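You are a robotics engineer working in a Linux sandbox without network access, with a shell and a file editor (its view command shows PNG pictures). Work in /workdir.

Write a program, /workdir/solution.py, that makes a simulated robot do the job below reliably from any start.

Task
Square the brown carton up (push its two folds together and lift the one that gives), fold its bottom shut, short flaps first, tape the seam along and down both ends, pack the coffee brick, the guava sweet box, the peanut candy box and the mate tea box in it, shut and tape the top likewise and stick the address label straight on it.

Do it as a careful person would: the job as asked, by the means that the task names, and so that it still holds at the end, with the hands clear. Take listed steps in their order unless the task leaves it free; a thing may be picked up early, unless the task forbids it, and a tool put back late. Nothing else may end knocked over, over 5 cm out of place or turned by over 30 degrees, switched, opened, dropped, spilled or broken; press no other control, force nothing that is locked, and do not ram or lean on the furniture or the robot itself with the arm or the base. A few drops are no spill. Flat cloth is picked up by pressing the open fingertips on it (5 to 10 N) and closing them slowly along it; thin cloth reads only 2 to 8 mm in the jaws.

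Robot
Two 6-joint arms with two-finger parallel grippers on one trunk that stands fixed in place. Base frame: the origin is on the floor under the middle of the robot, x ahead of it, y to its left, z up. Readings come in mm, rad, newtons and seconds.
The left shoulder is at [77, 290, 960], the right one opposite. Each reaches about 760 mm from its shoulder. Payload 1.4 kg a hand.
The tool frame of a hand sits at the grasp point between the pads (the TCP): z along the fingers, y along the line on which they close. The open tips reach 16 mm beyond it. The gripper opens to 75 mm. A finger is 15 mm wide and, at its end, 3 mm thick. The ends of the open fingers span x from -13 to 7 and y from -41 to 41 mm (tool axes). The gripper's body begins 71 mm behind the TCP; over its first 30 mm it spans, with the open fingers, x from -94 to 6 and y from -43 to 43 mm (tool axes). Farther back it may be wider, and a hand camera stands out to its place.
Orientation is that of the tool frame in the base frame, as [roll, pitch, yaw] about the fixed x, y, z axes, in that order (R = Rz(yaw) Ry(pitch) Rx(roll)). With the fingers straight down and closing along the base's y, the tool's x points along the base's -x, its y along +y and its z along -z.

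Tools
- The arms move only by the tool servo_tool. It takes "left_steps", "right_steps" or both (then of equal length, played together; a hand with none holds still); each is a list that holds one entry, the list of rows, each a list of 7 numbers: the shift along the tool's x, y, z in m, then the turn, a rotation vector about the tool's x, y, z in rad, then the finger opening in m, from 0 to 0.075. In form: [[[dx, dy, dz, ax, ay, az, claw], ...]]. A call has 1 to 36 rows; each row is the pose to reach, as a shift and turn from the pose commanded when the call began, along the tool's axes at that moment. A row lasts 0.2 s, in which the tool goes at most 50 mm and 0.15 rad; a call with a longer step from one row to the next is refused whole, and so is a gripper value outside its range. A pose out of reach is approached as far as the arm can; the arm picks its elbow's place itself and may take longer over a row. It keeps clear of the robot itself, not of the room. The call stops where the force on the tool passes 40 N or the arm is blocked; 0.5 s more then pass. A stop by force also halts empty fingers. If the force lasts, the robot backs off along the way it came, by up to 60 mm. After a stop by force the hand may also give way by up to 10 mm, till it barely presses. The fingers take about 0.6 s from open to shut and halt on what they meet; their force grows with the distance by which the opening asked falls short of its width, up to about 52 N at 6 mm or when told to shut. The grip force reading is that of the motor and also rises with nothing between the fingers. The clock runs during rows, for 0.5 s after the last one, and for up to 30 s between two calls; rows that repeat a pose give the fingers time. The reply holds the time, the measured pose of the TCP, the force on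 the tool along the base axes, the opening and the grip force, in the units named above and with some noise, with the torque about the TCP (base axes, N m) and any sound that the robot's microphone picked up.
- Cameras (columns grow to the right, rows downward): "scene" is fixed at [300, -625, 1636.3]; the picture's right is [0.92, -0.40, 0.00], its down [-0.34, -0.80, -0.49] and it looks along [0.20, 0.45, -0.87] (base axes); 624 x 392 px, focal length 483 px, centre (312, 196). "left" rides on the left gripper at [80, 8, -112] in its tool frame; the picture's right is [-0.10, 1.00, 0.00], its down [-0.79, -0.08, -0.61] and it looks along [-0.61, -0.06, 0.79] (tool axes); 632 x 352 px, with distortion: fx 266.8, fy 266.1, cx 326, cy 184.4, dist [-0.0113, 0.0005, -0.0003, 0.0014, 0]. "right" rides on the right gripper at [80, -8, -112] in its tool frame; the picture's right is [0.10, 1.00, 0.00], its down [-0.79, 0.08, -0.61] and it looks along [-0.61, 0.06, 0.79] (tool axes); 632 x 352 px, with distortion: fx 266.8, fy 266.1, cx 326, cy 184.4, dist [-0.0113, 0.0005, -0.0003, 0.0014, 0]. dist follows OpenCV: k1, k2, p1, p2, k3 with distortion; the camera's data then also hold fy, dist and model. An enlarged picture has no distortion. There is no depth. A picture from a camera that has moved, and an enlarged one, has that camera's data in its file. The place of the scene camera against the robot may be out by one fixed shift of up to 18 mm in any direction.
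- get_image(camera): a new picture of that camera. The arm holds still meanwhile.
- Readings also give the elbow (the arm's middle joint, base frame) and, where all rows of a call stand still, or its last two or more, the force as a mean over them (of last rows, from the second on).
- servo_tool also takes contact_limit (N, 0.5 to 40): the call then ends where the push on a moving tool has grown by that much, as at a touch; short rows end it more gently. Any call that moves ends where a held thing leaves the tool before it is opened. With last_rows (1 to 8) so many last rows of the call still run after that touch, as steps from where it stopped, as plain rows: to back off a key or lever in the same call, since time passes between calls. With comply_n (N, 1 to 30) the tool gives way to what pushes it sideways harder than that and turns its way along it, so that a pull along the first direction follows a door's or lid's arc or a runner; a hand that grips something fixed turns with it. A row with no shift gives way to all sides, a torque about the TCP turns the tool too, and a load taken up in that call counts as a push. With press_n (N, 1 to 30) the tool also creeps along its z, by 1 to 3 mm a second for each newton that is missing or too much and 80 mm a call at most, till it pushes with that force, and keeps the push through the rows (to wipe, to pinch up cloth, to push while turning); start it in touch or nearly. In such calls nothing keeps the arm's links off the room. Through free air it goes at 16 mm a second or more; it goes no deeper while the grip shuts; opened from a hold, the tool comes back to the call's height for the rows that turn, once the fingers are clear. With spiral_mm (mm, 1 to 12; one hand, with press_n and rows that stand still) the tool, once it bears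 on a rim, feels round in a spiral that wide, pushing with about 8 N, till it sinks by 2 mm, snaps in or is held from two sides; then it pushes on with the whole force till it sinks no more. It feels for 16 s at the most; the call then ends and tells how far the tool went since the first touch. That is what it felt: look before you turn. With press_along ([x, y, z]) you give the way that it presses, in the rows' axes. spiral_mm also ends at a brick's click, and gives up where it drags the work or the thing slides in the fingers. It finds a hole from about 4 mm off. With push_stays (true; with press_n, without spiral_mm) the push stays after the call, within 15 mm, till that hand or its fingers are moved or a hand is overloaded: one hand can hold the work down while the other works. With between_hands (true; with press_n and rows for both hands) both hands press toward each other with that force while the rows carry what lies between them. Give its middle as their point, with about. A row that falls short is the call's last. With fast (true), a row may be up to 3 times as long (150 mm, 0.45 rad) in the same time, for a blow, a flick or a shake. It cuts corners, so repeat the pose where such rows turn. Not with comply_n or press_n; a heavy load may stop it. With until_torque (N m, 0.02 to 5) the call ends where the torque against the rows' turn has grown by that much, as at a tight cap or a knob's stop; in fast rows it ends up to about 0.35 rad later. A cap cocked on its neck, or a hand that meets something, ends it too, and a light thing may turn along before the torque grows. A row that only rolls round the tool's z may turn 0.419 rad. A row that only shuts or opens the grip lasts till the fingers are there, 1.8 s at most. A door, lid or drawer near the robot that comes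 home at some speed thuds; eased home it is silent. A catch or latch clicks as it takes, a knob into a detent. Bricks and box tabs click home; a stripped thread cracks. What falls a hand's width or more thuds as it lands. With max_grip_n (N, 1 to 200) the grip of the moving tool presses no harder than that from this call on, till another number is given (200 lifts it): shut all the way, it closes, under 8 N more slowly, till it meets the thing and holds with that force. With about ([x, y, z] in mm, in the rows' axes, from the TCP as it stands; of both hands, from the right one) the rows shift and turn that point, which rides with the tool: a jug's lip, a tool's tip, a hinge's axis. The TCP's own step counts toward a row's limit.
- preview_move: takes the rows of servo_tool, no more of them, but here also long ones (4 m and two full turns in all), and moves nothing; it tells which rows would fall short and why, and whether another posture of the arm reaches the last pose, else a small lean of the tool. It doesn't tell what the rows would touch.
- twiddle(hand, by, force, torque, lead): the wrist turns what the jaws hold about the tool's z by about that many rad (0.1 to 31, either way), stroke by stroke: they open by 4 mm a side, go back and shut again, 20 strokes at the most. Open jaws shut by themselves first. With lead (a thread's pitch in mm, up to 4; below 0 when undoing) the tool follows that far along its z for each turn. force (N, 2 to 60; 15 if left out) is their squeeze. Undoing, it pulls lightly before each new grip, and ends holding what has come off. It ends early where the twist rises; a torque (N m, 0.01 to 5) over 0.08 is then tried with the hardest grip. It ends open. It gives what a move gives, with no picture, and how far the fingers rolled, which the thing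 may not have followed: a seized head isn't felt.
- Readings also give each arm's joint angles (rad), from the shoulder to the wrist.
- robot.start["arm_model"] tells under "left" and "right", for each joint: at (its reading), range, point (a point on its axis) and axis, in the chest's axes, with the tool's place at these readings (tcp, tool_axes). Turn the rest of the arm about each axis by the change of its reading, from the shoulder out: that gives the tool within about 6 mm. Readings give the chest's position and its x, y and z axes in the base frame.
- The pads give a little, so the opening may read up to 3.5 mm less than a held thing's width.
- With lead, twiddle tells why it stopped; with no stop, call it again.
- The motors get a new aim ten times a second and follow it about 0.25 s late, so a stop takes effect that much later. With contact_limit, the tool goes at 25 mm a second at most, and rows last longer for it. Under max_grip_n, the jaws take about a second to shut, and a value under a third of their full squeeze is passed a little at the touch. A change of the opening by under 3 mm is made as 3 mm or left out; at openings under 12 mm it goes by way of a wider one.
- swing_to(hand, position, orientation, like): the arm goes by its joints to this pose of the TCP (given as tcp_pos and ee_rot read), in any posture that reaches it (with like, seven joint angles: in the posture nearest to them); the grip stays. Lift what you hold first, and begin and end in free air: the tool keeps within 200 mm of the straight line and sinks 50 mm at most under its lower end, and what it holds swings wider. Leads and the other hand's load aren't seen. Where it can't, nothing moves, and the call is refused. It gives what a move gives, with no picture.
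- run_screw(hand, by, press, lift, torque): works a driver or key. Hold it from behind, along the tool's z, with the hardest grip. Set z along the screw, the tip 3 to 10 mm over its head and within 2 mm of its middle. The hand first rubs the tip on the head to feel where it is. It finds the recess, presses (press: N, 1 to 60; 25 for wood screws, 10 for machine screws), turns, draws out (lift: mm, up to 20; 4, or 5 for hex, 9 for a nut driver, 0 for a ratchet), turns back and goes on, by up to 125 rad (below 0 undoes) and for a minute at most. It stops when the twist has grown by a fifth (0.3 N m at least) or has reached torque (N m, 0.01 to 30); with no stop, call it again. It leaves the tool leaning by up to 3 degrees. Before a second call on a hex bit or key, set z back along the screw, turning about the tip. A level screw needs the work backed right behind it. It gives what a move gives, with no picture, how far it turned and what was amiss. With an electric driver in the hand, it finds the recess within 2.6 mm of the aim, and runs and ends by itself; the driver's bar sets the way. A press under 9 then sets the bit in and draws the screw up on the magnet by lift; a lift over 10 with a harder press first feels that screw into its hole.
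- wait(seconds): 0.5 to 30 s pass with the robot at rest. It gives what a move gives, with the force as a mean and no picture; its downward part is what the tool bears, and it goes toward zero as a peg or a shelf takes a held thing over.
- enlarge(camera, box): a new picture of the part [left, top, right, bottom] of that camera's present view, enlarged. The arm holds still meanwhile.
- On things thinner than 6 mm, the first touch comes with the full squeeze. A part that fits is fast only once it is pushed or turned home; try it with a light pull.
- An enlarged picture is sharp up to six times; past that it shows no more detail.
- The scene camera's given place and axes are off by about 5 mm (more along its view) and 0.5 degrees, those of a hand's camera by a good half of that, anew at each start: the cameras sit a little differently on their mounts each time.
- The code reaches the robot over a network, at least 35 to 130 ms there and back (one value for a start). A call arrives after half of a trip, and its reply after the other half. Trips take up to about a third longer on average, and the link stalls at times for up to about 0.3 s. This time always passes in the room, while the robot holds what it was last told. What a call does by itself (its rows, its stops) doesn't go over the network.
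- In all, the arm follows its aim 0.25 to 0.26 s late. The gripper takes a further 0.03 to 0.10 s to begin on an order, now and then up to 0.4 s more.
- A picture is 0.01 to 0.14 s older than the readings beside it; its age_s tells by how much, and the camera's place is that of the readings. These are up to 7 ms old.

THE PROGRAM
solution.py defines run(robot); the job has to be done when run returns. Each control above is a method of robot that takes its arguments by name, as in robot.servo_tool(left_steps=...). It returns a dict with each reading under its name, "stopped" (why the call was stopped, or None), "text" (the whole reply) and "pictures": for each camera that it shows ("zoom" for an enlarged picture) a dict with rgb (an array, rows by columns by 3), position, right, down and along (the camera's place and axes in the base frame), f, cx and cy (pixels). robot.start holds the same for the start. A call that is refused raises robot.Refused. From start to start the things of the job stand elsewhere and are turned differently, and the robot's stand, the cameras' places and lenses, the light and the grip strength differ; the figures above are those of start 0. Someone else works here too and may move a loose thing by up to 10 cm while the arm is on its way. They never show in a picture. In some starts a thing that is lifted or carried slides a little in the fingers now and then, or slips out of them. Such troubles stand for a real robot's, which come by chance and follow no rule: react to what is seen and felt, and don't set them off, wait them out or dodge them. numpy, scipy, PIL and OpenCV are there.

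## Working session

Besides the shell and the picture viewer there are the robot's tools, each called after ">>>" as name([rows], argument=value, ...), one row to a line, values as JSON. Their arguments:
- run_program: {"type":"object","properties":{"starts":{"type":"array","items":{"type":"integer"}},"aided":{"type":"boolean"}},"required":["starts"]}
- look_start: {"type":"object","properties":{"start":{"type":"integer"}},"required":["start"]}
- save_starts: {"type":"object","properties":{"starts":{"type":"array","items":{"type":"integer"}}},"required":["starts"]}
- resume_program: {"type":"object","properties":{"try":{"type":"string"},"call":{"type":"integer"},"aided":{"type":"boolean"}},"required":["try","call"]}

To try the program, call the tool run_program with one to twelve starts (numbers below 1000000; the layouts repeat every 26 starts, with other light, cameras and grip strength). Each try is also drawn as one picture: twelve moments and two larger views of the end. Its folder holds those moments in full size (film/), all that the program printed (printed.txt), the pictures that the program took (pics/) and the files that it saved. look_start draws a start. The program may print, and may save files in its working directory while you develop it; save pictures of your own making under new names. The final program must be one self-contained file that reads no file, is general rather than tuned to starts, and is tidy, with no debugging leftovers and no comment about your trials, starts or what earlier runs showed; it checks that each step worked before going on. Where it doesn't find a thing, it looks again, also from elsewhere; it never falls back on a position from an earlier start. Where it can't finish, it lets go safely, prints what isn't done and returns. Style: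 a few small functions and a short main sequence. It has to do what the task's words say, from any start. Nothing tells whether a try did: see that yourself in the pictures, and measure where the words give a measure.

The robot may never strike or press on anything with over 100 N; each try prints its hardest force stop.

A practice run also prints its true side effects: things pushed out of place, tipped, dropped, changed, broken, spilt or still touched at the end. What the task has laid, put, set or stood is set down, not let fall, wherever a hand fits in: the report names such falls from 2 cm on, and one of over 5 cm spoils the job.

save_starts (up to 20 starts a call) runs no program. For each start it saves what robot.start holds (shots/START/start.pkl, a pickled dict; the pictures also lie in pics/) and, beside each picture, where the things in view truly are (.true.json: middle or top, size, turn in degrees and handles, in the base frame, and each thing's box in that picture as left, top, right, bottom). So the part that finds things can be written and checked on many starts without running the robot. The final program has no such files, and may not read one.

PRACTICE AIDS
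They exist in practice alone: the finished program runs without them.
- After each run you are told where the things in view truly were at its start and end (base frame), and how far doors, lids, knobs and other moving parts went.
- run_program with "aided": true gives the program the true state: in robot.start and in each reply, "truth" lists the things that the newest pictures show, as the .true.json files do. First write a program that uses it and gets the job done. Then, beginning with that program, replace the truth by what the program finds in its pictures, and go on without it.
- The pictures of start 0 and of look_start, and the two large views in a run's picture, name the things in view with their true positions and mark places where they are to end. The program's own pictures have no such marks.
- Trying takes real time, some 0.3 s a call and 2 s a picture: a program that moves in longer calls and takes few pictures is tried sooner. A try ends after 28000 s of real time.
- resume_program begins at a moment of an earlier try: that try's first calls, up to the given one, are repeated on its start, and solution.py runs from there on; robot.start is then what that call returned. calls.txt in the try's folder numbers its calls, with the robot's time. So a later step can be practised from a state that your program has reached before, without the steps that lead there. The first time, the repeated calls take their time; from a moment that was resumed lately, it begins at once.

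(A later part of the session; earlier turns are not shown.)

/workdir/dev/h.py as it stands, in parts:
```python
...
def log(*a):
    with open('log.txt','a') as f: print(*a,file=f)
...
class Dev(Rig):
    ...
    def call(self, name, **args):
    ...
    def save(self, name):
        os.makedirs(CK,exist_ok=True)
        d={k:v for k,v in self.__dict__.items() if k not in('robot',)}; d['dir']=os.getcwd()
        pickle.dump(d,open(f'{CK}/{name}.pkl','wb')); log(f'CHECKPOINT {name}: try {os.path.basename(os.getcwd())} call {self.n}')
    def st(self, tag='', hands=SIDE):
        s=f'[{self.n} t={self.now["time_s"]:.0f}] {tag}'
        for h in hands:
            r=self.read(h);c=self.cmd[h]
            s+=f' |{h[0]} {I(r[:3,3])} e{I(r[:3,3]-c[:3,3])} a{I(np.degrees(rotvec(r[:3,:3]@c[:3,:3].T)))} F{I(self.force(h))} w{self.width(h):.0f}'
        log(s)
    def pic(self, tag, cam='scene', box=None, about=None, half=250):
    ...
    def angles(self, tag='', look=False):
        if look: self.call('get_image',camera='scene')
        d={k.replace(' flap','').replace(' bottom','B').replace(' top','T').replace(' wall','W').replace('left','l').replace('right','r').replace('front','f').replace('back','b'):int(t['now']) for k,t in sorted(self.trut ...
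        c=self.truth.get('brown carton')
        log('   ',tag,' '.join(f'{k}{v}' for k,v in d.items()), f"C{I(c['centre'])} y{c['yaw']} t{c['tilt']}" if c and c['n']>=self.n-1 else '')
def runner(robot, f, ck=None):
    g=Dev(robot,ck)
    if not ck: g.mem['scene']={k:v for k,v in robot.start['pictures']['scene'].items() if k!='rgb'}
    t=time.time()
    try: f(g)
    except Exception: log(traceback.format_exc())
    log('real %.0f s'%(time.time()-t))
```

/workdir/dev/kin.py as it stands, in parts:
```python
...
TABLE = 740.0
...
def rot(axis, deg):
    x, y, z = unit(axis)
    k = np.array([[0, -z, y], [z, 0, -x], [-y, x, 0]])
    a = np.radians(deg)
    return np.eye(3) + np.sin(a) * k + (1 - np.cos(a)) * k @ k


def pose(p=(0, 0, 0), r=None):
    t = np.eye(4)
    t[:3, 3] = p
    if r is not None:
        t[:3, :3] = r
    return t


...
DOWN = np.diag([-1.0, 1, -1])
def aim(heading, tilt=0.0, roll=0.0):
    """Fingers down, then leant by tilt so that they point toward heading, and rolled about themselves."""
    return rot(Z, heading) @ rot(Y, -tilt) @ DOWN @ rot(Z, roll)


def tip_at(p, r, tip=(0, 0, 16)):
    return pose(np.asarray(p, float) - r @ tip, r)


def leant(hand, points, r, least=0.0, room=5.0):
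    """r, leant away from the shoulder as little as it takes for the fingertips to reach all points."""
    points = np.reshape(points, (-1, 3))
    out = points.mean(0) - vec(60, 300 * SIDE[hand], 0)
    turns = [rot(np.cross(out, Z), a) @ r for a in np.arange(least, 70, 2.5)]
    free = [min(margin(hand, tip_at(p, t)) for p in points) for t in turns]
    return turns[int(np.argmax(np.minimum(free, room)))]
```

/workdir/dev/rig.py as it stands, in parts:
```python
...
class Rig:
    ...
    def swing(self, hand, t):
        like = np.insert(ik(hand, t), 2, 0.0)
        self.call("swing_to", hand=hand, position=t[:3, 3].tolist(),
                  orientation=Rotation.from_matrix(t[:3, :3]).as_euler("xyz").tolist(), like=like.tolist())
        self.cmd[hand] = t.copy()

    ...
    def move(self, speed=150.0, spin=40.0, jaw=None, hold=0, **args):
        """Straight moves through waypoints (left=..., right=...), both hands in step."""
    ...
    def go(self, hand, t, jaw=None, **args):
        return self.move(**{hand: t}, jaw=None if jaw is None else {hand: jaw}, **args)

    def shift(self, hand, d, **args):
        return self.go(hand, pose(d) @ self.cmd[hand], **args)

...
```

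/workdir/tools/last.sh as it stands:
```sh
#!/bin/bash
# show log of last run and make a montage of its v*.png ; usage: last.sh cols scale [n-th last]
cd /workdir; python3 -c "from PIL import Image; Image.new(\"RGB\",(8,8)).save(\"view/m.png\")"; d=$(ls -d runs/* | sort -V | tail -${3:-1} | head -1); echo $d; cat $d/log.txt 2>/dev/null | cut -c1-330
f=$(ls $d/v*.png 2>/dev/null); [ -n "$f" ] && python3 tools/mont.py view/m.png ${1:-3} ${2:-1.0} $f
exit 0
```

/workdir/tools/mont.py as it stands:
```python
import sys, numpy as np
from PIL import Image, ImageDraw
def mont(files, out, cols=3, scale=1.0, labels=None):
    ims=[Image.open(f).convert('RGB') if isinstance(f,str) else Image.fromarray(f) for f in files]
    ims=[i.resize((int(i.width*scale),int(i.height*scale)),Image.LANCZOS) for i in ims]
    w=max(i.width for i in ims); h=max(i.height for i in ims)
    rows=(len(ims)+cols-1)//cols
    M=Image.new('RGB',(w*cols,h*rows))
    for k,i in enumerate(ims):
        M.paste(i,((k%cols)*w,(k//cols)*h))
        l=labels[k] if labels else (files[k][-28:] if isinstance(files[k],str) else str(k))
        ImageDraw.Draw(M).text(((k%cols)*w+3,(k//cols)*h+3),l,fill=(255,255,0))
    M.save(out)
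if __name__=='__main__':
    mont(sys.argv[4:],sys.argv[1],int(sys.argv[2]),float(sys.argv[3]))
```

>>> run_program(starts=[3], aided=true)

```text
start 3: the program ran to its end; ended at 17 s after 25 calls; force stops 0; side effects: none; picture: runs/014_start3/film.png
truly, at the start (base frame, mm): brown carton middle [510.0, -150.0, 742.0], turned -90.0 degrees; coffee brick middle [400.0, 189.0, 764.0], turned -79.0 degrees; brown carton inside top [465.0, -150.0, 818.0], turned -90.0 degrees; guava sweet box middle [417.0, 90.0, 761.0], turned -84.0 degrees; peanut candy box middle [485.0, 203.0, 763.0], turned -82.0 degrees; mate tea box middle [502.0, 105.0, 764.0], turned -78.0 degrees; address label middle [622.0, 100.0, 815.0], turned -90.0 degrees; pantry tray middle [451.0, 147.0, 746.0], turned -81.0 degrees; brown carton left bottom flap middle [425.0, -125.0, 748.0], turned to 0.0 degrees (shut 90.0, open 0.0); brown carton front bottom flap middle [421.0, -150.0, 742.0], turned to 0.0 degrees (shut 90.0, open 0.0); brown carton back bottom flap middle [421.0, -300.0, 751.0], turned to 0.0 degrees (shut 90.0, open 0.0); brown carton right bottom flap middle [425.0, -325.0, 744.0], turned to -0.0 degrees (shut 90.0, open 0.0); brown carton left wall middle [510.0, -125.0, 748.0], turned to 2.0 degrees (shut 90.0, open 0.0); brown carton back wall middle [510.0, -300.0, 751.0], turned to 178.0 degrees (shut 90.0, open 0.0); label feeder middle [655.0, 100.0, 777.0], turned -90.0 degrees; brown carton right wall middle [510.0, -325.0, 744.0], turned to 2.0 degrees (shut 90.0, open 0.0)
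truly, at the end (base frame, mm): brown carton middle [508.0, -147.0, 742.0], turned -89.0 degrees; guava sweet box middle [417.0, 90.0, 761.0], turned -84.0 degrees; peanut candy box middle [485.0, 203.0, 763.0], turned -82.0 degrees; address label middle [622.0, 100.0, 815.0], turned -90.0 degrees; brown carton right wall middle [511.0, -322.0, 744.0], turned to 2.0 degrees (shut 90.0, open 0.0); brown carton back wall middle [511.0, -296.0, 751.0], turned to 178.0 degrees (shut 90.0, open 0.0); brown carton left wall middle [508.0, -122.0, 748.0], turned to 2.0 degrees (shut 90.0, open 0.0); brown carton right bottom flap middle [426.0, -323.0, 744.0], turned to 0.0 degrees (shut 90.0, open 0.0); brown carton right top flap middle [596.0, -320.0, 744.0], turned to 0.0 degrees (shut 90.0, open 0.0); brown carton back bottom flap middle [422.0, -298.0, 751.0], turned to 0.0 degrees (shut 90.0, open 0.0); brown carton back top flap middle [600.0, -295.0, 751.0], turned to 0.0 degrees (shut 90.0, open 0.0); brown carton left bottom flap middle [423.0, -123.0, 748.0], turned to 0.0 degrees (shut 90.0, open 0.0); brown carton left top flap middle [593.0, -120.0, 748.0], turned to 0.0 degrees (shut 90.0, open 0.0); brown carton front bottom flap middle [419.0, -148.0, 742.0], turned to 0.0 degrees (shut 90.0, open 0.0); brown carton front top flap middle [597.0, -145.0, 742.0], turned to 0.0 degrees (shut 90.0, open 0.0); red tape gun middle [540.0, -502.0, 769.0], turned -3.0 degrees
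truly, parts that move: brown carton left bottom flap turns from 90 (shut) to 0 (open) degrees: 0 at the start, 0 to 0 on the way, 0 at the end; brown carton front bottom flap turns from 90 (shut) to 0 (open) degrees: 0 at the start, 0 to 0 on the way, 0 at the end; brown carton back bottom flap turns from 90 (shut) to 0 (open) degrees: 0 at the start, 0 to 0 on the way, 0 at the end; brown carton right bottom flap turns from 90 (shut) to 0 (open) degrees: -0 at the start, -0 to -0 on the way, 0 at the end; brown carton left wall turns from 90 (shut) to 0 (open) degrees: 2 at the start, 2 to 2 on the way, 2 at the end; brown carton back wall turns from 90 (shut) to 0 (open) degrees: 178 at the start, 178 to 178 on the way, 178 at the end; brown carton right wall turns from 90 (shut) to 0 (open) degrees: 2 at the start, 2 to 2 on the way, 2 at the end; brown carton left top flap turns from 90 (shut) to 0 (open) degrees: 0 at the start, 0 to 0 on the way, 0 at the end
```

```bash
cd /workdir; tools/last.sh 4 0.7
```

```text
runs/014_start3
[4 t=6] down |l (506,-28,756) e(-2,3,1) a(1,0,0) F(-4,5,4) w50 |r (505,-410,771) e(-5,8,15) a(3,1,1) F(-5,1,19) w50
[5 t=7] in |l (505,-30,755) e(-3,15,5) a(3,1,0) F(-5,10,15) w50 |r (505,-400,765) e(-5,6,9) a(2,1,1) F(-1,-1,13) w50
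CHECKPOINT sq0: try 014_start3 call 7
[8 t=8] 0 |l (505,-30,755) e(-3,19,5) a(4,1,0) F(-5,10,14) w50 |r (508,-395,762) e(-2,4,3) a(1,0,1) F(1,0,6) w50
     bB0 bT0 bW178 fB0 fT0 lB0 lT0 lW2 rB0 rT0 rW2 C(510,-150,745) y-90.0 t2
[10 t=10] 1 |l (505,-31,755) e(-3,22,5) a(5,1,1) F(-6,11,16) w50 |r (508,-393,762) e(-2,-1,0) a(0,0,1) F(2,-3,3) w50
     bB0 bT0 bW178 fB0 fT0 lB0 lT0 lW2 rB0 C(509,-150,745) y-90.0 t2
[12 t=11] 2 |l (505,-31,755) e(-3,26,5) a(5,1,1) F(-4,13,15) w50 |r (510,-387,764) e(-1,-2,-1) a(0,0,0) F(0,-1,0) w50
     bB0 bT0 bW178 fB0 fT0 lB0 lT0 lW2 rB0 C(509,-147,745) y-89.0 t2
[14 t=12] 3 |l (505,-32,755) e(-3,29,5) a(6,1,1) F(-4,13,17) w50 |r (510,-380,766) e(0,-2,-2) a(0,0,0) F(4,-2,-1) w50
     bB0 bT0 bW178 fB0 fT0 lB0 lT0 lW2 rB0 C(509,-147,744) y-89.0 t2
[16 t=13] 4 |l (504,-32,755) e(-3,32,5) a(7,1,1) F(-5,14,18) w50 |r (510,-373,768) e(0,-2,-3) a(0,0,0) F(3,-1,-1) w50
     bB0 bT0 bW178 fB0 fT0 lB0 lT0 lW2 rB0 C(508,-147,743) y-89.0 t0
[18 t=14] 5 |l (504,-33,755) e(-4,36,5) a(8,1,1) F(-4,15,19) w50 |r (510,-366,771) e(0,-2,-3) a(0,0,0) F(3,-2,0) w50
     bB0 bT0 bW178 fB0 fT0 lB0 lT0 lW2 rB0 C(508,-147,742) y-89.0 t0
[20 t=15] 6 |l (503,-34,755) e(-5,39,5) a(9,1,1) F(-4,16,19) w50 |r (511,-359,774) e(1,-2,-3) a(0,0,0) F(3,-1,-1) w50
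     bB0 bT0 bW178 fB0 fT0 lB0 lT0 lW2 rB0 C(508,-147,742) y-89.0 t0
[22 t=16] 7 |l (502,-35,755) e(-6,42,5) a(10,2,1) F(-4,16,20) w50 |r (510,-352,777) e(0,-2,-3) a(0,0,0) F(2,-2,-1) w50
     bB0 bT0 bW178 fB0 fT0 lB0 lT0 lW2 rB0 C(508,-147,742) y-89.0 t0
CHECKPOINT sq1: try 014_start3 call 25
real 20 s
```

View /workdir/view/m.png

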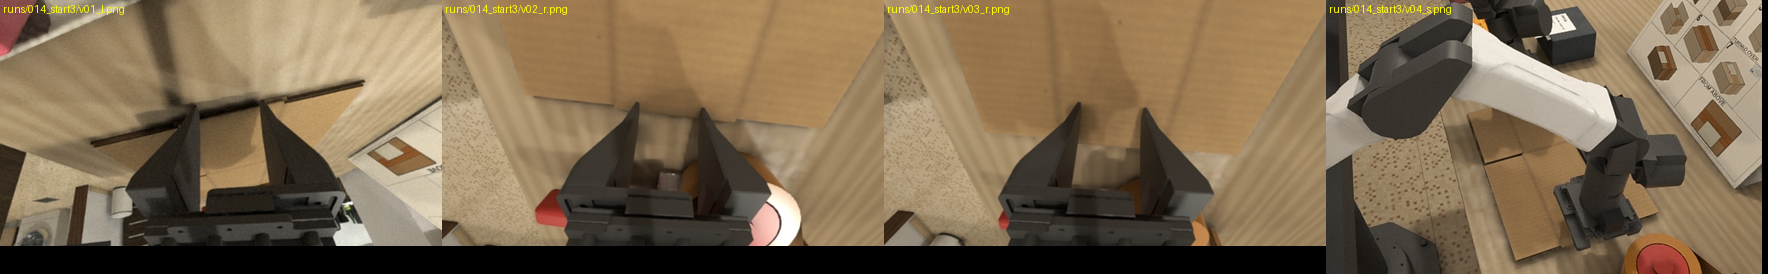

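```bash
cd /workdir
cat > solution.py <<'E'
import sys; sys.path.insert(0,'/workdir/dev')
from h import *
def cframe(g):
    g.call('get_image',camera='scene'); c=g.truth['brown carton']; return pose((*c['centre'][:2],TABLE),rot(Z,c['yaw']))
def main(g):
    C=cframe(g)
    g.swing('left',tip_at((330,250,900),DOWN))
    R=aim(0); p=at(C,(75,0,0))
    g.swing('right',tip_at(p+Z*80,R)); g.go('right',tip_at(p+Z*20,R)); g.go('right',tip_at(p+Z*3,R),speed=30); g.st('press',['right'])
    g.go('right',tip_at(p+(-80,30,3),R),speed=60); g.st('drag',['right']); g.shift('right',Z*100); g.angles(look=True)
    C=cframe(g); yaw=g.truth['brown carton']['yaw']
    Rl=leant('left',[at(C,(-125,0,100)),at(C,(-60,0,-10))],aim(yaw,20),least=5); Rr=aim(yaw,0)
    g.swing('left',tip_at(at(C,(-125,0,100)),Rl)); g.swing('right',tip_at(at(C,(275,0,130)),Rr))
    g.move(left=tip_at(at(C,(-118,0,25)),Rl),right=tip_at(at(C,(275,0,25)),Rr),jaw=dict(left=50,right=50))
    g.move(left=tip_at(at(C,(-112,0,0)),Rl),right=tip_at(at(C,(275,0,0)),Rr),speed=30,hold=1); g.st('down')
    ctr=at(C,(60,0,70)); ex=C[:3,0]; g.mem['C']=C
    g.move(left=pose(ex*10-Z*4)@g.cmd['left'],right=pose(-ex*20)@g.cmd['right'],speed=30); g.st('in'); g.pic('l','left'); g.pic('r','right'); g.save('sq0')
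    for i in range(8):
        g.move(left=pose(ex*3)@g.cmd['left'],right=pose(-ex*8+Z*(1 if i<3 else 4))@g.cmd['right'],speed=30); g.st(i); g.angles(look=True)
        if g.truth['left wall']['now']>6: break
    g.pic('r','right');g.pic('s',about=ctr); g.save('sq1')
def run(robot): runner(robot,main)
E
python3 tools/dry.py 3
```

```text
dry ok, sim time 26
```

>>> run_program(starts=[3], aided=true)

```text
start 3: the program ran to its end; ended at 25 s after 34 calls; force stops 0; side effects: wj carton left is still touched; wj carton back is still touched; picture: runs/015_start3/film.png
truly, at the start (base frame, mm): brown carton middle [510.0, -150.0, 742.0], turned -90.0 degrees; coffee brick middle [400.0, 189.0, 764.0], turned -79.0 degrees; brown carton inside top [465.0, -150.0, 818.0], turned -90.0 degrees; guava sweet box middle [417.0, 90.0, 761.0], turned -84.0 degrees; peanut candy box middle [485.0, 203.0, 763.0], turned -82.0 degrees; mate tea box middle [502.0, 105.0, 764.0], turned -78.0 degrees; address label middle [622.0, 100.0, 815.0], turned -90.0 degrees; pantry tray middle [451.0, 147.0, 746.0], turned -81.0 degrees; brown carton left bottom flap middle [425.0, -125.0, 748.0], turned to 0.0 degrees (shut 90.0, open 0.0); brown carton front bottom flap middle [421.0, -150.0, 742.0], turned to 0.0 degrees (shut 90.0, open 0.0); brown carton back bottom flap middle [421.0, -300.0, 751.0], turned to 0.0 degrees (shut 90.0, open 0.0); brown carton right bottom flap middle [425.0, -325.0, 744.0], turned to -0.0 degrees (shut 90.0, open 0.0); brown carton left wall middle [510.0, -125.0, 748.0], turned to 2.0 degrees (shut 90.0, open 0.0); brown carton back wall middle [510.0, -300.0, 751.0], turned to 178.0 degrees (shut 90.0, open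 0.0); label feeder middle [655.0, 100.0, 777.0], turned -90.0 degrees; brown carton right wall middle [510.0, -325.0, 744.0], turned to 2.0 degrees (shut 90.0, open 0.0)
truly, at the end (base frame, mm): brown carton middle [450.0, -129.0, 746.0], turned -87.0 degrees; guava sweet box middle [417.0, 90.0, 761.0], turned -84.0 degrees; mate tea box middle [502.0, 105.0, 764.0], turned -78.0 degrees; address label middle [622.0, 100.0, 815.0], turned -90.0 degrees; brown carton left wall middle [448.0, -104.0, 751.0], turned to 2.0 degrees (shut 90.0, open 0.0); brown carton back wall middle [457.0, -278.0, 760.0], turned to 178.0 degrees (shut 90.0, open 0.0); brown carton right top flap middle [543.0, -299.0, 755.0], turned to 0.0 degrees (shut 90.0, open 0.0); brown carton right bottom flap middle [374.0, -308.0, 753.0], turned to 0.1 degrees (shut 90.0, open 0.0); brown carton left bottom flap middle [364.0, -108.0, 751.0], turned to -0.0 degrees (shut 90.0, open 0.0); brown carton left top flap middle [533.0, -99.0, 752.0], turned to 0.0 degrees (shut 90.0, open 0.0); brown carton back top flap middle [546.0, -274.0, 761.0], turned to 0.0 degrees (shut 90.0, open 0.0); brown carton back bottom flap middle [368.0, -283.0, 759.0], turned to 0.0 degrees (shut 90.0, open 0.0); brown carton front bottom flap middle [361.0, -133.0, 745.0], turned to 0.4 degrees (shut 90.0, open 0.0); brown carton front top flap middle [538.0, -125.0, 747.0], turned to 0.0 degrees (shut 90.0, open 0.0); red tape gun middle [539.0, -500.0, 769.0], turned 0.0 degrees; pantry tray middle [451.0, 147.0, 746.0], turned -81.0 degrees
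truly, parts that move: brown carton left bottom flap turns from 90 (shut) to 0 (open) degrees: 0 at the start, 0 to 0 on the way, -0 at the end; brown carton front bottom flap turns from 90 (shut) to 0 (open) degrees: 0 at the start, 0 to 0.4 on the way, 0.4 at the end; brown carton back bottom flap turns from 90 (shut) to 0 (open) degrees: 0 at the start, 0 to 0 on the way, 0 at the end; brown carton right bottom flap turns from 90 (shut) to 0 (open) degrees: -0 at the start, -0 to 0.1 on the way, 0.1 at the end; brown carton left wall turns from 90 (shut) to 0 (open) degrees: 2 at the start, 2 to 2 on the way, 2 at the end; brown carton back wall turns from 90 (shut) to 0 (open) degrees: 178 at the start, 178 to 178 on the way, 178 at the end; brown carton right wall turns from 90 (shut) to 0 (open) degrees: 2 at the start, 2 to 2 on the way, 2 at the end; brown carton left top flap turns from 90 (shut) to 0 (open) degrees: 0 at the start, 0 to 0 on the way, 0 at the end
```

```bash
cd /workdir; tools/last.sh 4 0.7
```

```text
runs/015_start3
[5 t=5] press |r (509,-225,767) e(-1,0,8) a(0,0,0) F(1,0,9) w75
[6 t=7] drag |r (444,-203,766) e(14,-8,7) a(-2,-3,2) F(5,-3,17) w75
     bB0 bT0 bW178 fB0 fT0 lB0 lW2 rB0 rW2 C(446,-130,742) y-89.0 t0
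[13 t=14] down |l (442,-10,756) e(0,2,1) a(0,0,0) F(-2,1,1) w50 |r (450,-405,758) e(0,0,2) a(0,0,0) F(0,1,1) w50
[14 t=16] in |l (442,-11,755) e(-2,10,4) a(2,0,0) F(-3,7,11) w50 |r (449,-393,755) e(-2,-8,-1) a(-2,0,0) F(1,-6,4) w50
CHECKPOINT sq0: try 015_start3 call 16
[17 t=17] 0 |l (442,-12,754) e(-2,12,4) a(2,0,0) F(-3,8,12) w50 |r (450,-388,756) e(0,-11,-1) a(-2,0,0) F(1,-5,2) w50
     bB0 bT0 bW178 fB0 fT0 lB0 lT0 lW2 rB0 rT0 rW2 C(446,-130,743) y-89.0 t0
[19 t=18] 1 |l (442,-12,754) e(-2,15,4) a(3,0,0) F(-3,9,13) w50 |r (451,-386,756) e(0,-17,-2) a(-4,0,0) F(1,-9,4) w50
     bB0 bT0 bW178 fB0 fT0 lB0 lT0 lW2 rB0 C(446,-129,742) y-89.0 t0
[21 t=19] 2 |l (441,-13,754) e(-2,18,4) a(4,0,0) F(-4,10,14) w50 |r (451,-384,756) e(1,-23,-2) a(-6,0,1) F(2,-11,4) w50
     bB0 bT0 bW178 fB0 fT0 lB0 lT0 lW2 rB0 C(447,-129,742) y-89.0 t0
[23 t=20] 3 |l (441,-13,755) e(-2,20,4) a(4,0,0) F(-2,10,14) w50 |r (455,-383,758) e(5,-30,-5) a(-8,-1,1) F(2,-11,0) w50
     bB0 bT0 bW178 fB0 fT0 lB0 lT0 lW2 rB0 C(448,-129,742) y-88.0 t0
[25 t=21] 4 |l (441,-14,755) e(-2,23,4) a(5,0,0) F(-2,11,15) w50 |r (458,-382,761) e(8,-37,-6) a(-10,-1,1) F(2,-15,-1) w50
     bB0 bT0 bW178 fB0 fT0 lB0 lT0 lW2 rB0 C(449,-129,743) y-88.0 t1
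[27 t=22] 5 |l (441,-14,755) e(-2,25,4) a(6,0,0) F(-2,12,17) w50 |r (459,-380,766) e(10,-43,-5) a(-12,-2,2) F(2,-17,-1) w50
     bB0 bT0 bW178 fB0 fT0 lB0 lT0 lW2 rB0 C(449,-129,744) y-88.0 t1
[29 t=24] 6 |l (441,-14,755) e(-3,28,4) a(6,1,0) F(-3,13,17) w50 |r (461,-379,770) e(11,-50,-5) a(-13,-2,2) F(3,-20,0) w50
     bB0 bT0 bW178 fB0 fT0 lB0 lT0 lW2 rB0 C(449,-129,745) y-87.0 t1
[31 t=25] 7 |l (440,-15,755) e(-3,31,4) a(7,0,0) F(-3,14,16) w50 |r (463,-377,774) e(13,-56,-5) a(-15,-3,2) F(3,-22,0) w50
     bB0 bT0 bW178 fB0 fT0 lB0 lT0 lW2 rB0 C(450,-129,746) y-87.0 t2
CHECKPOINT sq1: try 015_start3 call 34
real 28 s
```

View /workdir/view/m.png

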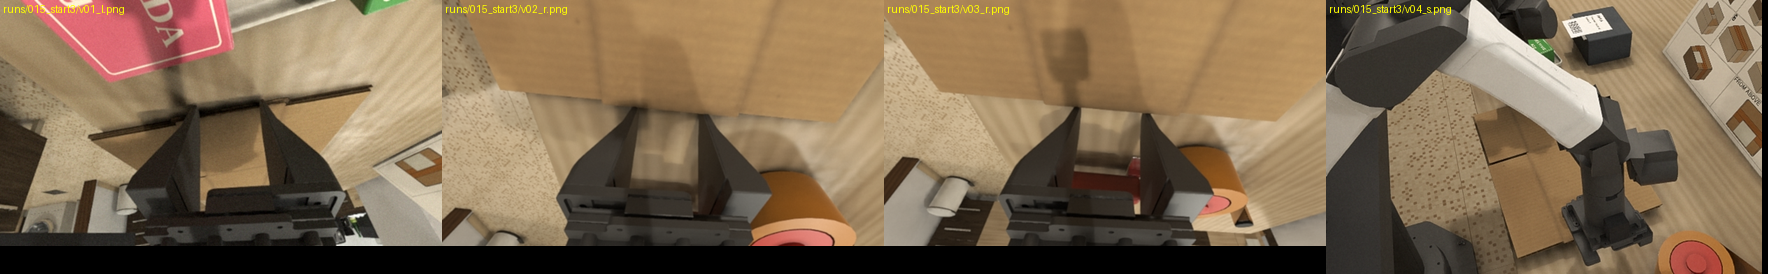

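```bash
cd /workdir
cat > solution.py <<'E'
import sys; sys.path.insert(0,'/workdir/dev')
from h import *
def main(g):
    C=g.mem['C']; ctr=at(C,(60,0,70)); ex=C[:3,0]
    g.move(left=pose(-ex*20+Z*60)@g.cmd['left'],right=pose(ex*12)@g.cmd['right'],speed=60,jaw=dict(left=0))
    Rl=leant('left',[at(C,(-125,0,60)),at(C,(-50,0,-10))],aim(-90,25,-90)); log('>>',Rl[:,2],Rl[:,1])
    g.go('left',tip_at(at(C,(-118,0,50)),Rl)); g.go('left',tip_at(at(C,(-115,0,0)),Rl),speed=40); g.st('down')
    g.move(left=pose(ex*18-Z*3)@g.cmd['left'],right=pose(-ex*12)@g.cmd['right'],speed=30); g.st('in'); g.pic('l','left'); g.save('sq0b')
    for i in range(9):
        g.move(left=pose(ex*4)@g.cmd['left'],right=pose(-ex*8+Z*(1 if i<3 else 3))@g.cmd['right'],speed=30); g.st(i); g.angles(look=True)
        if g.truth['left wall']['now']>6: break
    g.pic('l','left');g.pic('r','right');g.pic('s',about=ctr); g.save('sq1')
def run(robot): runner(robot,main,'sq0')
E
python3 tools/dry.py 3 sq0
```

```text
>> [ 0.  -0.4 -0.9] [ 0.   0.9 -0.4]
dry ok, sim time 17
```

>>> resume_program(try="015_start3", call=16, aided=true)

```text
start 3: the program ran to its end; ended at 35 s after 26 calls; force stops 0; side effects: wj carton is still touched; wj carton back is still touched; picture: runs/016_start3/film.png
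truly, at the start (base frame, mm): brown carton middle [510.0, -150.0, 742.0], turned -90.0 degrees; coffee brick middle [400.0, 189.0, 764.0], turned -79.0 degrees; brown carton inside top [465.0, -150.0, 818.0], turned -90.0 degrees; guava sweet box middle [417.0, 90.0, 761.0], turned -84.0 degrees; peanut candy box middle [485.0, 203.0, 763.0], turned -82.0 degrees; mate tea box middle [502.0, 105.0, 764.0], turned -78.0 degrees; address label middle [622.0, 100.0, 815.0], turned -90.0 degrees; pantry tray middle [451.0, 147.0, 746.0], turned -81.0 degrees; brown carton left bottom flap middle [425.0, -125.0, 748.0], turned to 0.0 degrees (shut 90.0, open 0.0); brown carton front bottom flap middle [421.0, -150.0, 742.0], turned to 0.0 degrees (shut 90.0, open 0.0); brown carton back bottom flap middle [421.0, -300.0, 751.0], turned to 0.0 degrees (shut 90.0, open 0.0); brown carton right bottom flap middle [425.0, -325.0, 744.0], turned to -0.0 degrees (shut 90.0, open 0.0); brown carton left wall middle [510.0, -125.0, 748.0], turned to 2.0 degrees (shut 90.0, open 0.0); brown carton back wall middle [510.0, -300.0, 751.0], turned to 178.0 degrees (shut 90.0, open 0.0); label feeder middle [655.0, 100.0, 777.0], turned -90.0 degrees; brown carton right wall middle [510.0, -325.0, 744.0], turned to 2.0 degrees (shut 90.0, open 0.0)
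truly, at the end (base frame, mm): brown carton middle [451.0, -130.0, 745.0], turned -88.0 degrees; brown carton inside top [406.0, -130.0, 821.0], turned -88.0 degrees; guava sweet box middle [417.0, 90.0, 761.0], turned -84.0 degrees; peanut candy box middle [485.0, 203.0, 763.0], turned -82.0 degrees; mate tea box middle [502.0, 105.0, 764.0], turned -78.0 degrees; address label middle [622.0, 100.0, 815.0], turned -90.0 degrees; brown carton left wall middle [451.0, -105.0, 751.0], turned to 2.0 degrees (shut 90.0, open 0.0); brown carton back wall middle [456.0, -280.0, 758.0], turned to 178.0 degrees (shut 90.0, open 0.0); brown carton left bottom flap middle [366.0, -108.0, 750.0], turned to 0.0 degrees (shut 90.0, open 0.0); brown carton right bottom flap middle [372.0, -308.0, 752.0], turned to 0.0 degrees (shut 90.0, open 0.0); brown carton right top flap middle [541.0, -303.0, 753.0], turned to 0.0 degrees (shut 90.0, open 0.0); brown carton left top flap middle [535.0, -103.0, 752.0], turned to 0.0 degrees (shut 90.0, open 0.0); brown carton front bottom flap middle [363.0, -133.0, 744.0], turned to 0.4 degrees (shut 90.0, open 0.0); brown carton back bottom flap middle [367.0, -283.0, 757.0], turned to 0.0 degrees (shut 90.0, open 0.0); brown carton back top flap middle [545.0, -277.0, 759.0], turned to 0.0 degrees (shut 90.0, open 0.0); red tape gun middle [539.0, -500.0, 769.0], turned 0.0 degrees
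truly, parts that move: brown carton left bottom flap turns from 90 (shut) to 0 (open) degrees: 0 at the start, 0 to 0 on the way, 0 at the end; brown carton front bottom flap turns from 90 (shut) to 0 (open) degrees: 0 at the start, 0 to 0.4 on the way, 0.4 at the end; brown carton back bottom flap turns from 90 (shut) to 0 (open) degrees: 0 at the start, 0 to 0 on the way, 0 at the end; brown carton right bottom flap turns from 90 (shut) to 0 (open) degrees: -0 at the start, -0 to -0 on the way, 0 at the end; brown carton left wall turns from 90 (shut) to 0 (open) degrees: 2 at the start, 2 to 2 on the way, 2 at the end; brown carton back wall turns from 90 (shut) to 0 (open) degrees: 178 at the start, 178 to 178 on the way, 178 at the end; brown carton right wall turns from 90 (shut) to 0 (open) degrees: 2 at the start, 2 to 2 on the way, 2 at the end; brown carton left top flap turns from 90 (shut) to 0 (open) degrees: 0 at the start, 0 to 0 on the way, 0 at the end
```

```bash
cd /workdir; tools/last.sh 4 0.7
```

```text
runs/016_start3
>> [ 0.  -0.4 -0.9] [ 0.   0.9 -0.4]
[19 t=23] down |l (444,-6,756) e(0,2,2) a(1,0,0) F(0,-1,1) w0 |r (452,-398,757) e(1,-1,1) a(-1,0,0) F(-3,1,0) w50
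[20 t=24] in |l (444,-20,753) e(0,7,2) a(1,0,-1) F(-3,6,6) w0 |r (450,-390,756) e(-1,-5,0) a(-1,0,0) F(1,-4,2) w50
CHECKPOINT sq0b: try 016_start3 call 21
[22 t=25] 0 |l (444,-20,753) e(0,10,2) a(2,0,-1) F(-3,9,6) w0 |r (450,-388,756) e(0,-12,-1) a(-3,0,0) F(1,-6,3) w50
     bB0 bT0 bW178 fB0 lB0 lT0 lW2 rB0 rT0 rW2 C(450,-131,742) y-89.0 t0
[24 t=26] 1 |l (444,-21,753) e(-1,13,2) a(2,0,-1) F(-2,10,8) w0 |r (450,-387,756) e(0,-18,-2) a(-4,0,0) F(0,-9,3) w50
     bB0 bT0 bW178 fB0 lB0 lT0 lW2 rB0 C(450,-130,742) y-89.0 t0
[26 t=28] 2 |l (443,-21,753) e(-1,17,2) a(3,0,-1) F(-2,11,9) w0 |r (451,-385,757) e(1,-24,-2) a(-6,0,0) F(1,-11,4) w50
     bB0 bT0 bW178 fB0 lB0 lT0 lW2 rB0 C(450,-130,742) y-89.0 t0
[28 t=29] 3 |l (443,-22,753) e(-2,20,2) a(4,1,0) F(-1,13,11) w0 |r (452,-384,758) e(2,-31,-4) a(-8,0,0) F(2,-14,1) w50
     bB0 bT0 bW178 fB0 lB0 lT0 lW2 rB0 C(450,-130,742) y-89.0 t0
[30 t=30] 4 |l (442,-22,753) e(-2,24,2) a(5,1,0) F(-1,15,13) w0 |r (453,-383,759) e(3,-38,-6) a(-10,0,0) F(2,-16,0) w50
     bB0 bT0 bW178 fB0 lB0 lT0 lW2 rB0 rT0 C(450,-130,742) y-89.0 t0
[32 t=31] 5 |l (443,-23,753) e(-2,27,2) a(5,1,0) F(-2,16,14) w0 |r (455,-382,762) e(6,-45,-6) a(-12,-1,1) F(1,-18,-1) w50
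     bB0 bT0 bW178 fB0 lB0 lT0 lW2 rB0 rT0 C(451,-130,743) y-89.0 t0
[34 t=32] 6 |l (442,-24,753) e(-2,31,2) a(6,1,0) F(-1,18,16) w0 |r (455,-380,766) e(6,-51,-5) a(-14,-1,1) F(1,-19,0) w50
     bB0 bT0 bW178 fB0 lB0 lT0 lW2 rB0 C(451,-130,744) y-89.0 t1
[36 t=33] 7 |l (442,-24,753) e(-3,34,2) a(7,1,0) F(-1,20,18) w0 |r (456,-379,768) e(7,-58,-6) a(-16,-1,1) F(2,-22,0) w50
     bB0 bT0 bW178 fB0 lB0 lT0 lW2 rB0 C(451,-130,744) y-88.0 t1
[38 t=34] 8 |l (442,-25,753) e(-3,38,2) a(8,1,0) F(-1,21,19) w0 |r (458,-378,771) e(9,-65,-6) a(-17,-1,1) F(1,-25,-1) w50
     bB0 bT0 bW178 fB0 lB0 lT0 lW2 rB0 C(451,-130,745) y-88.0 t2
CHECKPOINT sq1: try 016_start3 call 42
real 25 s
```

View /workdir/view/m.png

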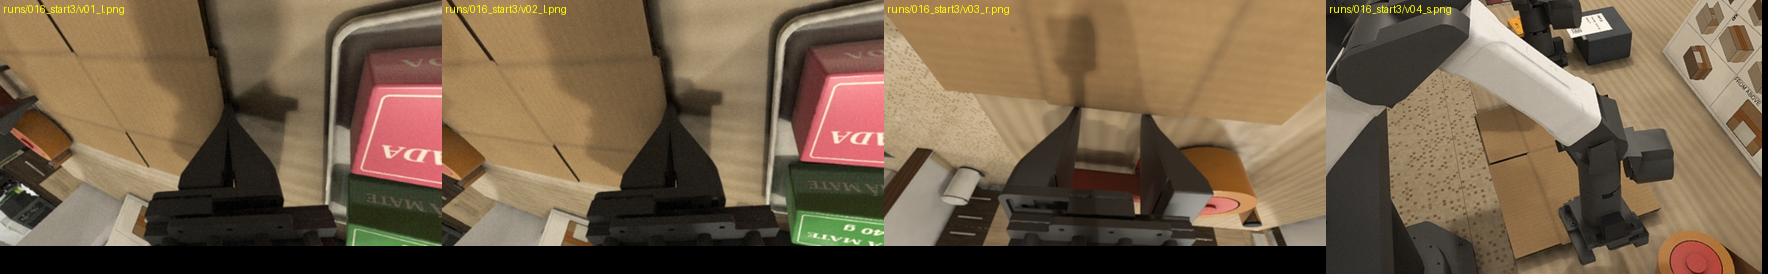

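```bash
cd /workdir
cat > solution.py <<'E'
import sys; sys.path.insert(0,'/workdir/dev')
from h import *
def main(g):
    C=g.mem['C']; ctr=at(C,(60,0,70)); ex=C[:3,0]
    g.move(left=pose(-ex*12+Z*30)@g.cmd['left'],right=pose(ex*12+Z*90)@g.cmd['right'],speed=60,jaw=dict(right=0))
    Rl=aim(-90,36,-90); Rr=aim(90,35,90)
    g.move(left=tip_at(at(C,(-118,0,50)),Rl),right=tip_at(at(C,(270,0,90)),Rr))
    g.move(left=tip_at(at(C,(-112,0,0)),Rl),right=tip_at(at(C,(268,0,-3)),Rr),speed=40); g.st('down')
    g.move(left=tip_at(at(C,(-96,0,-1)),Rl),speed=30); L0=g.cmd['left'].copy(); g.save('sq0c')
    for h in (7,9,11,13):
        g.go('right',tip_at(at(C,(268,0,h)),Rr),speed=30); g.go('right',tip_at(at(C,(248,0,h)),Rr),speed=30); g.st(f'h{h}'); g.pic('r','right',box=[226,80,426,200])
        R0=g.cmd['right'].copy()
        for k in (20,35,50):
            g.move(left=pose(ex*k*.6)@L0,right=pose(-ex*k+Z*k*0.05)@R0,speed=30); g.st(k) if k==50 else 0; g.angles(look=True)
            if g.truth['left wall']['now']>4: g.st('open'); g.save('sq1'); return
        g.move(left=L0,right=R0,speed=60)
def run(robot): runner(robot,main,'sq0b')
E
python3 tools/dry.py 3 sq0b
```

```text
dry ok, sim time 42
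```

>>> resume_program(try="016_start3", call=21, aided=true)

```text
start 3: the program ran to its end; ended at 68 s after 44 calls; force stops 0; side effects: none; picture: runs/017_start3/film.png
truly, at the start (base frame, mm): brown carton middle [510.0, -150.0, 742.0], turned -90.0 degrees; coffee brick middle [400.0, 189.0, 764.0], turned -79.0 degrees; brown carton inside top [465.0, -150.0, 818.0], turned -90.0 degrees; guava sweet box middle [417.0, 90.0, 761.0], turned -84.0 degrees; peanut candy box middle [485.0, 203.0, 763.0], turned -82.0 degrees; mate tea box middle [502.0, 105.0, 764.0], turned -78.0 degrees; address label middle [622.0, 100.0, 815.0], turned -90.0 degrees; pantry tray middle [451.0, 147.0, 746.0], turned -81.0 degrees; brown carton left bottom flap middle [425.0, -125.0, 748.0], turned to 0.0 degrees (shut 90.0, open 0.0); brown carton front bottom flap middle [421.0, -150.0, 742.0], turned to 0.0 degrees (shut 90.0, open 0.0); brown carton back bottom flap middle [421.0, -300.0, 751.0], turned to 0.0 degrees (shut 90.0, open 0.0); brown carton right bottom flap middle [425.0, -325.0, 744.0], turned to -0.0 degrees (shut 90.0, open 0.0); brown carton left wall middle [510.0, -125.0, 748.0], turned to 2.0 degrees (shut 90.0, open 0.0); brown carton back wall middle [510.0, -300.0, 751.0], turned to 178.0 degrees (shut 90.0, open 0.0); label feeder middle [655.0, 100.0, 777.0], turned -90.0 degrees; brown carton right wall middle [510.0, -325.0, 744.0], turned to 2.0 degrees (shut 90.0, open 0.0)
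truly, at the end (base frame, mm): brown carton middle [460.0, -169.0, 742.0], turned -84.0 degrees; coffee brick middle [400.0, 189.0, 764.0], turned -79.0 degrees; brown carton inside top [416.0, -174.0, 818.0], turned -84.0 degrees; guava sweet box middle [417.0, 90.0, 761.0], turned -84.0 degrees; peanut candy box middle [485.0, 203.0, 763.0], turned -82.0 degrees; mate tea box middle [502.0, 105.0, 764.0], turned -78.0 degrees; address label middle [622.0, 100.0, 815.0], turned -90.0 degrees; brown carton right wall middle [478.0, -343.0, 744.0], turned to 2.0 degrees (shut 90.0, open 0.0); brown carton back wall middle [475.0, -318.0, 751.0], turned to 178.0 degrees (shut 90.0, open 0.0); brown carton right bottom flap middle [393.0, -352.0, 744.0], turned to -0.0 degrees (shut 90.0, open 0.0); brown carton back bottom flap middle [387.0, -327.0, 751.0], turned to 0.0 degrees (shut 90.0, open 0.0); brown carton left wall middle [458.0, -144.0, 748.0], turned to 2.0 degrees (shut 90.0, open 0.0); brown carton back top flap middle [564.0, -309.0, 751.0], turned to 0.0 degrees (shut 90.0, open 0.0); brown carton left bottom flap middle [373.0, -153.0, 748.0], turned to 0.0 degrees (shut 90.0, open 0.0); brown carton left top flap middle [542.0, -135.0, 748.0], turned to 0.0 degrees (shut 90.0, open 0.0); red tape gun middle [539.0, -494.0, 769.0], turned -1.0 degrees
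truly, parts that move: brown carton left bottom flap turns from 90 (shut) to 0 (open) degrees: 0 at the start, 0 to 0 on the way, 0 at the end; brown carton front bottom flap turns from 90 (shut) to 0 (open) degrees: 0 at the start, 0 to 0.1 on the way, 0.1 at the end; brown carton back bottom flap turns from 90 (shut) to 0 (open) degrees: 0 at the start, 0 to 0 on the way, 0 at the end; brown carton right bottom flap turns from 90 (shut) to 0 (open) degrees: -0 at the start, -0 to -0 on the way, -0 at the end; brown carton left wall turns from 90 (shut) to 0 (open) degrees: 2 at the start, 2 to 2 on the way, 2 at the end; brown carton back wall turns from 90 (shut) to 0 (open) degrees: 178 at the start, 178 to 178 on the way, 178 at the end; brown carton right wall turns from 90 (shut) to 0 (open) degrees: 2 at the start, 2 to 2 on the way, 2 at the end; brown carton left top flap turns from 90 (shut) to 0 (open) degrees: 0 at the start, 0 to 0 on the way, 0 at the end
```

```bash
cd /workdir; tools/last.sh 4 0.6
```

```text
runs/017_start3
[24 t=32] down |l (444,-7,755) e(0,2,2) a(1,0,0) F(0,0,1) w0 |r (448,-404,761) e(-3,3,11) a(1,1,0) F(-4,2,11) w0
CHECKPOINT sq0c: try 017_start3 call 25
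[27 t=36] h7 |l (445,-23,753) e(1,2,1) a(0,-1,0) F(-3,2,1) w0 |r (448,-386,761) e(-2,1,1) a(1,0,0) F(2,-2,1) w0
     bB0 bT0 bW178 fB0 lB0 lT0 lW2 rB0 rW2 C(460,-149,743) y-85.0 t1
     bB0 bT0 bW178 fB0 lB0 lT0 lW2 rB0 rW2 C(460,-158,743) y-85.0 t1
[33 t=40] 50 |l (445,-55,754) e(0,0,2) a(-1,0,0) F(-3,2,1) w0 |r (446,-339,760) e(-4,-2,-2) a(0,1,1) F(2,-1,-2) w0
     bB0 bT0 bW178 fB0 lB0 lT0 lW2 rB0 rW2 C(460,-168,743) y-84.0 t1
[37 t=45] h9 |l (444,-28,752) e(-1,-3,0) a(-1,1,0) F(3,-2,0) w0 |r (450,-388,762) e(-1,0,0) a(1,0,0) F(2,-3,2) w0
     bB0 bT0 bW178 fB0 lB0 lT0 lW2 rB0 rW2 C(460,-168,742) y-84.0 t0
     bB0 bT0 bW178 fB0 lB0 lT0 lW2 rB0 rW2 C(460,-168,742) y-84.0 t0
[43 t=49] 50 |l (446,-55,755) e(1,0,3) a(-1,0,0) F(-2,1,2) w0 |r (447,-339,762) e(-3,-2,-3) a(0,1,1) F(2,-2,-2) w0
     bB0 bT0 bW178 fB0 lB0 lT0 lW2 rB0 rW2 C(460,-168,742) y-84.0 t0
[47 t=53] h11 |l (444,-27,752) e(0,-3,0) a(-1,1,0) F(4,-2,0) w0 |r (448,-387,763) e(-3,1,-1) a(1,0,0) F(3,-2,0) w0
     bB0 bT0 bW178 fB0 lB0 lT0 lW2 rB0 rW2 C(460,-168,742) y-84.0 t0
     bB0 bT0 bW178 fB0 lB0 lT0 lW2 rB0 rW2 C(460,-168,742) y-84.0 t0
[53 t=58] 50 |l (446,-55,754) e(1,-1,2) a(-1,0,0) F(-3,2,2) w0 |r (445,-338,764) e(-4,-1,-3) a(0,1,1) F(3,-1,-2) w0
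     bB0 bT0 bW178 fB0 lB0 lT0 lW2 rB0 rW2 C(460,-169,742) y-84.0 t0
[57 t=62] h13 |l (444,-27,752) e(0,-3,0) a(-1,1,0) F(2,-3,-1) w0 |r (448,-387,764) e(-3,0,-2) a(0,0,0) F(3,-2,0) w0
     bB0 bT0 bW178 fB0 lB0 lT0 lW2 rB0 rW2 C(460,-169,742) y-84.0 t0
     bB0 bT0 bW178 fB0 lB0 lT0 lW2 rB0 rW2 C(460,-169,742) y-84.0 t0
[63 t=66] 50 |l (446,-56,754) e(1,-1,2) a(-1,0,0) F(-3,2,2) w0 |r (446,-338,766) e(-4,-1,-3) a(0,1,1) F(3,-1,-1) w0
     bB0 bT0 bW178 fB0 lB0 lT0 lW2 rB0 rW2 C(460,-169,742) y-84.0 t0
real 44 s
```

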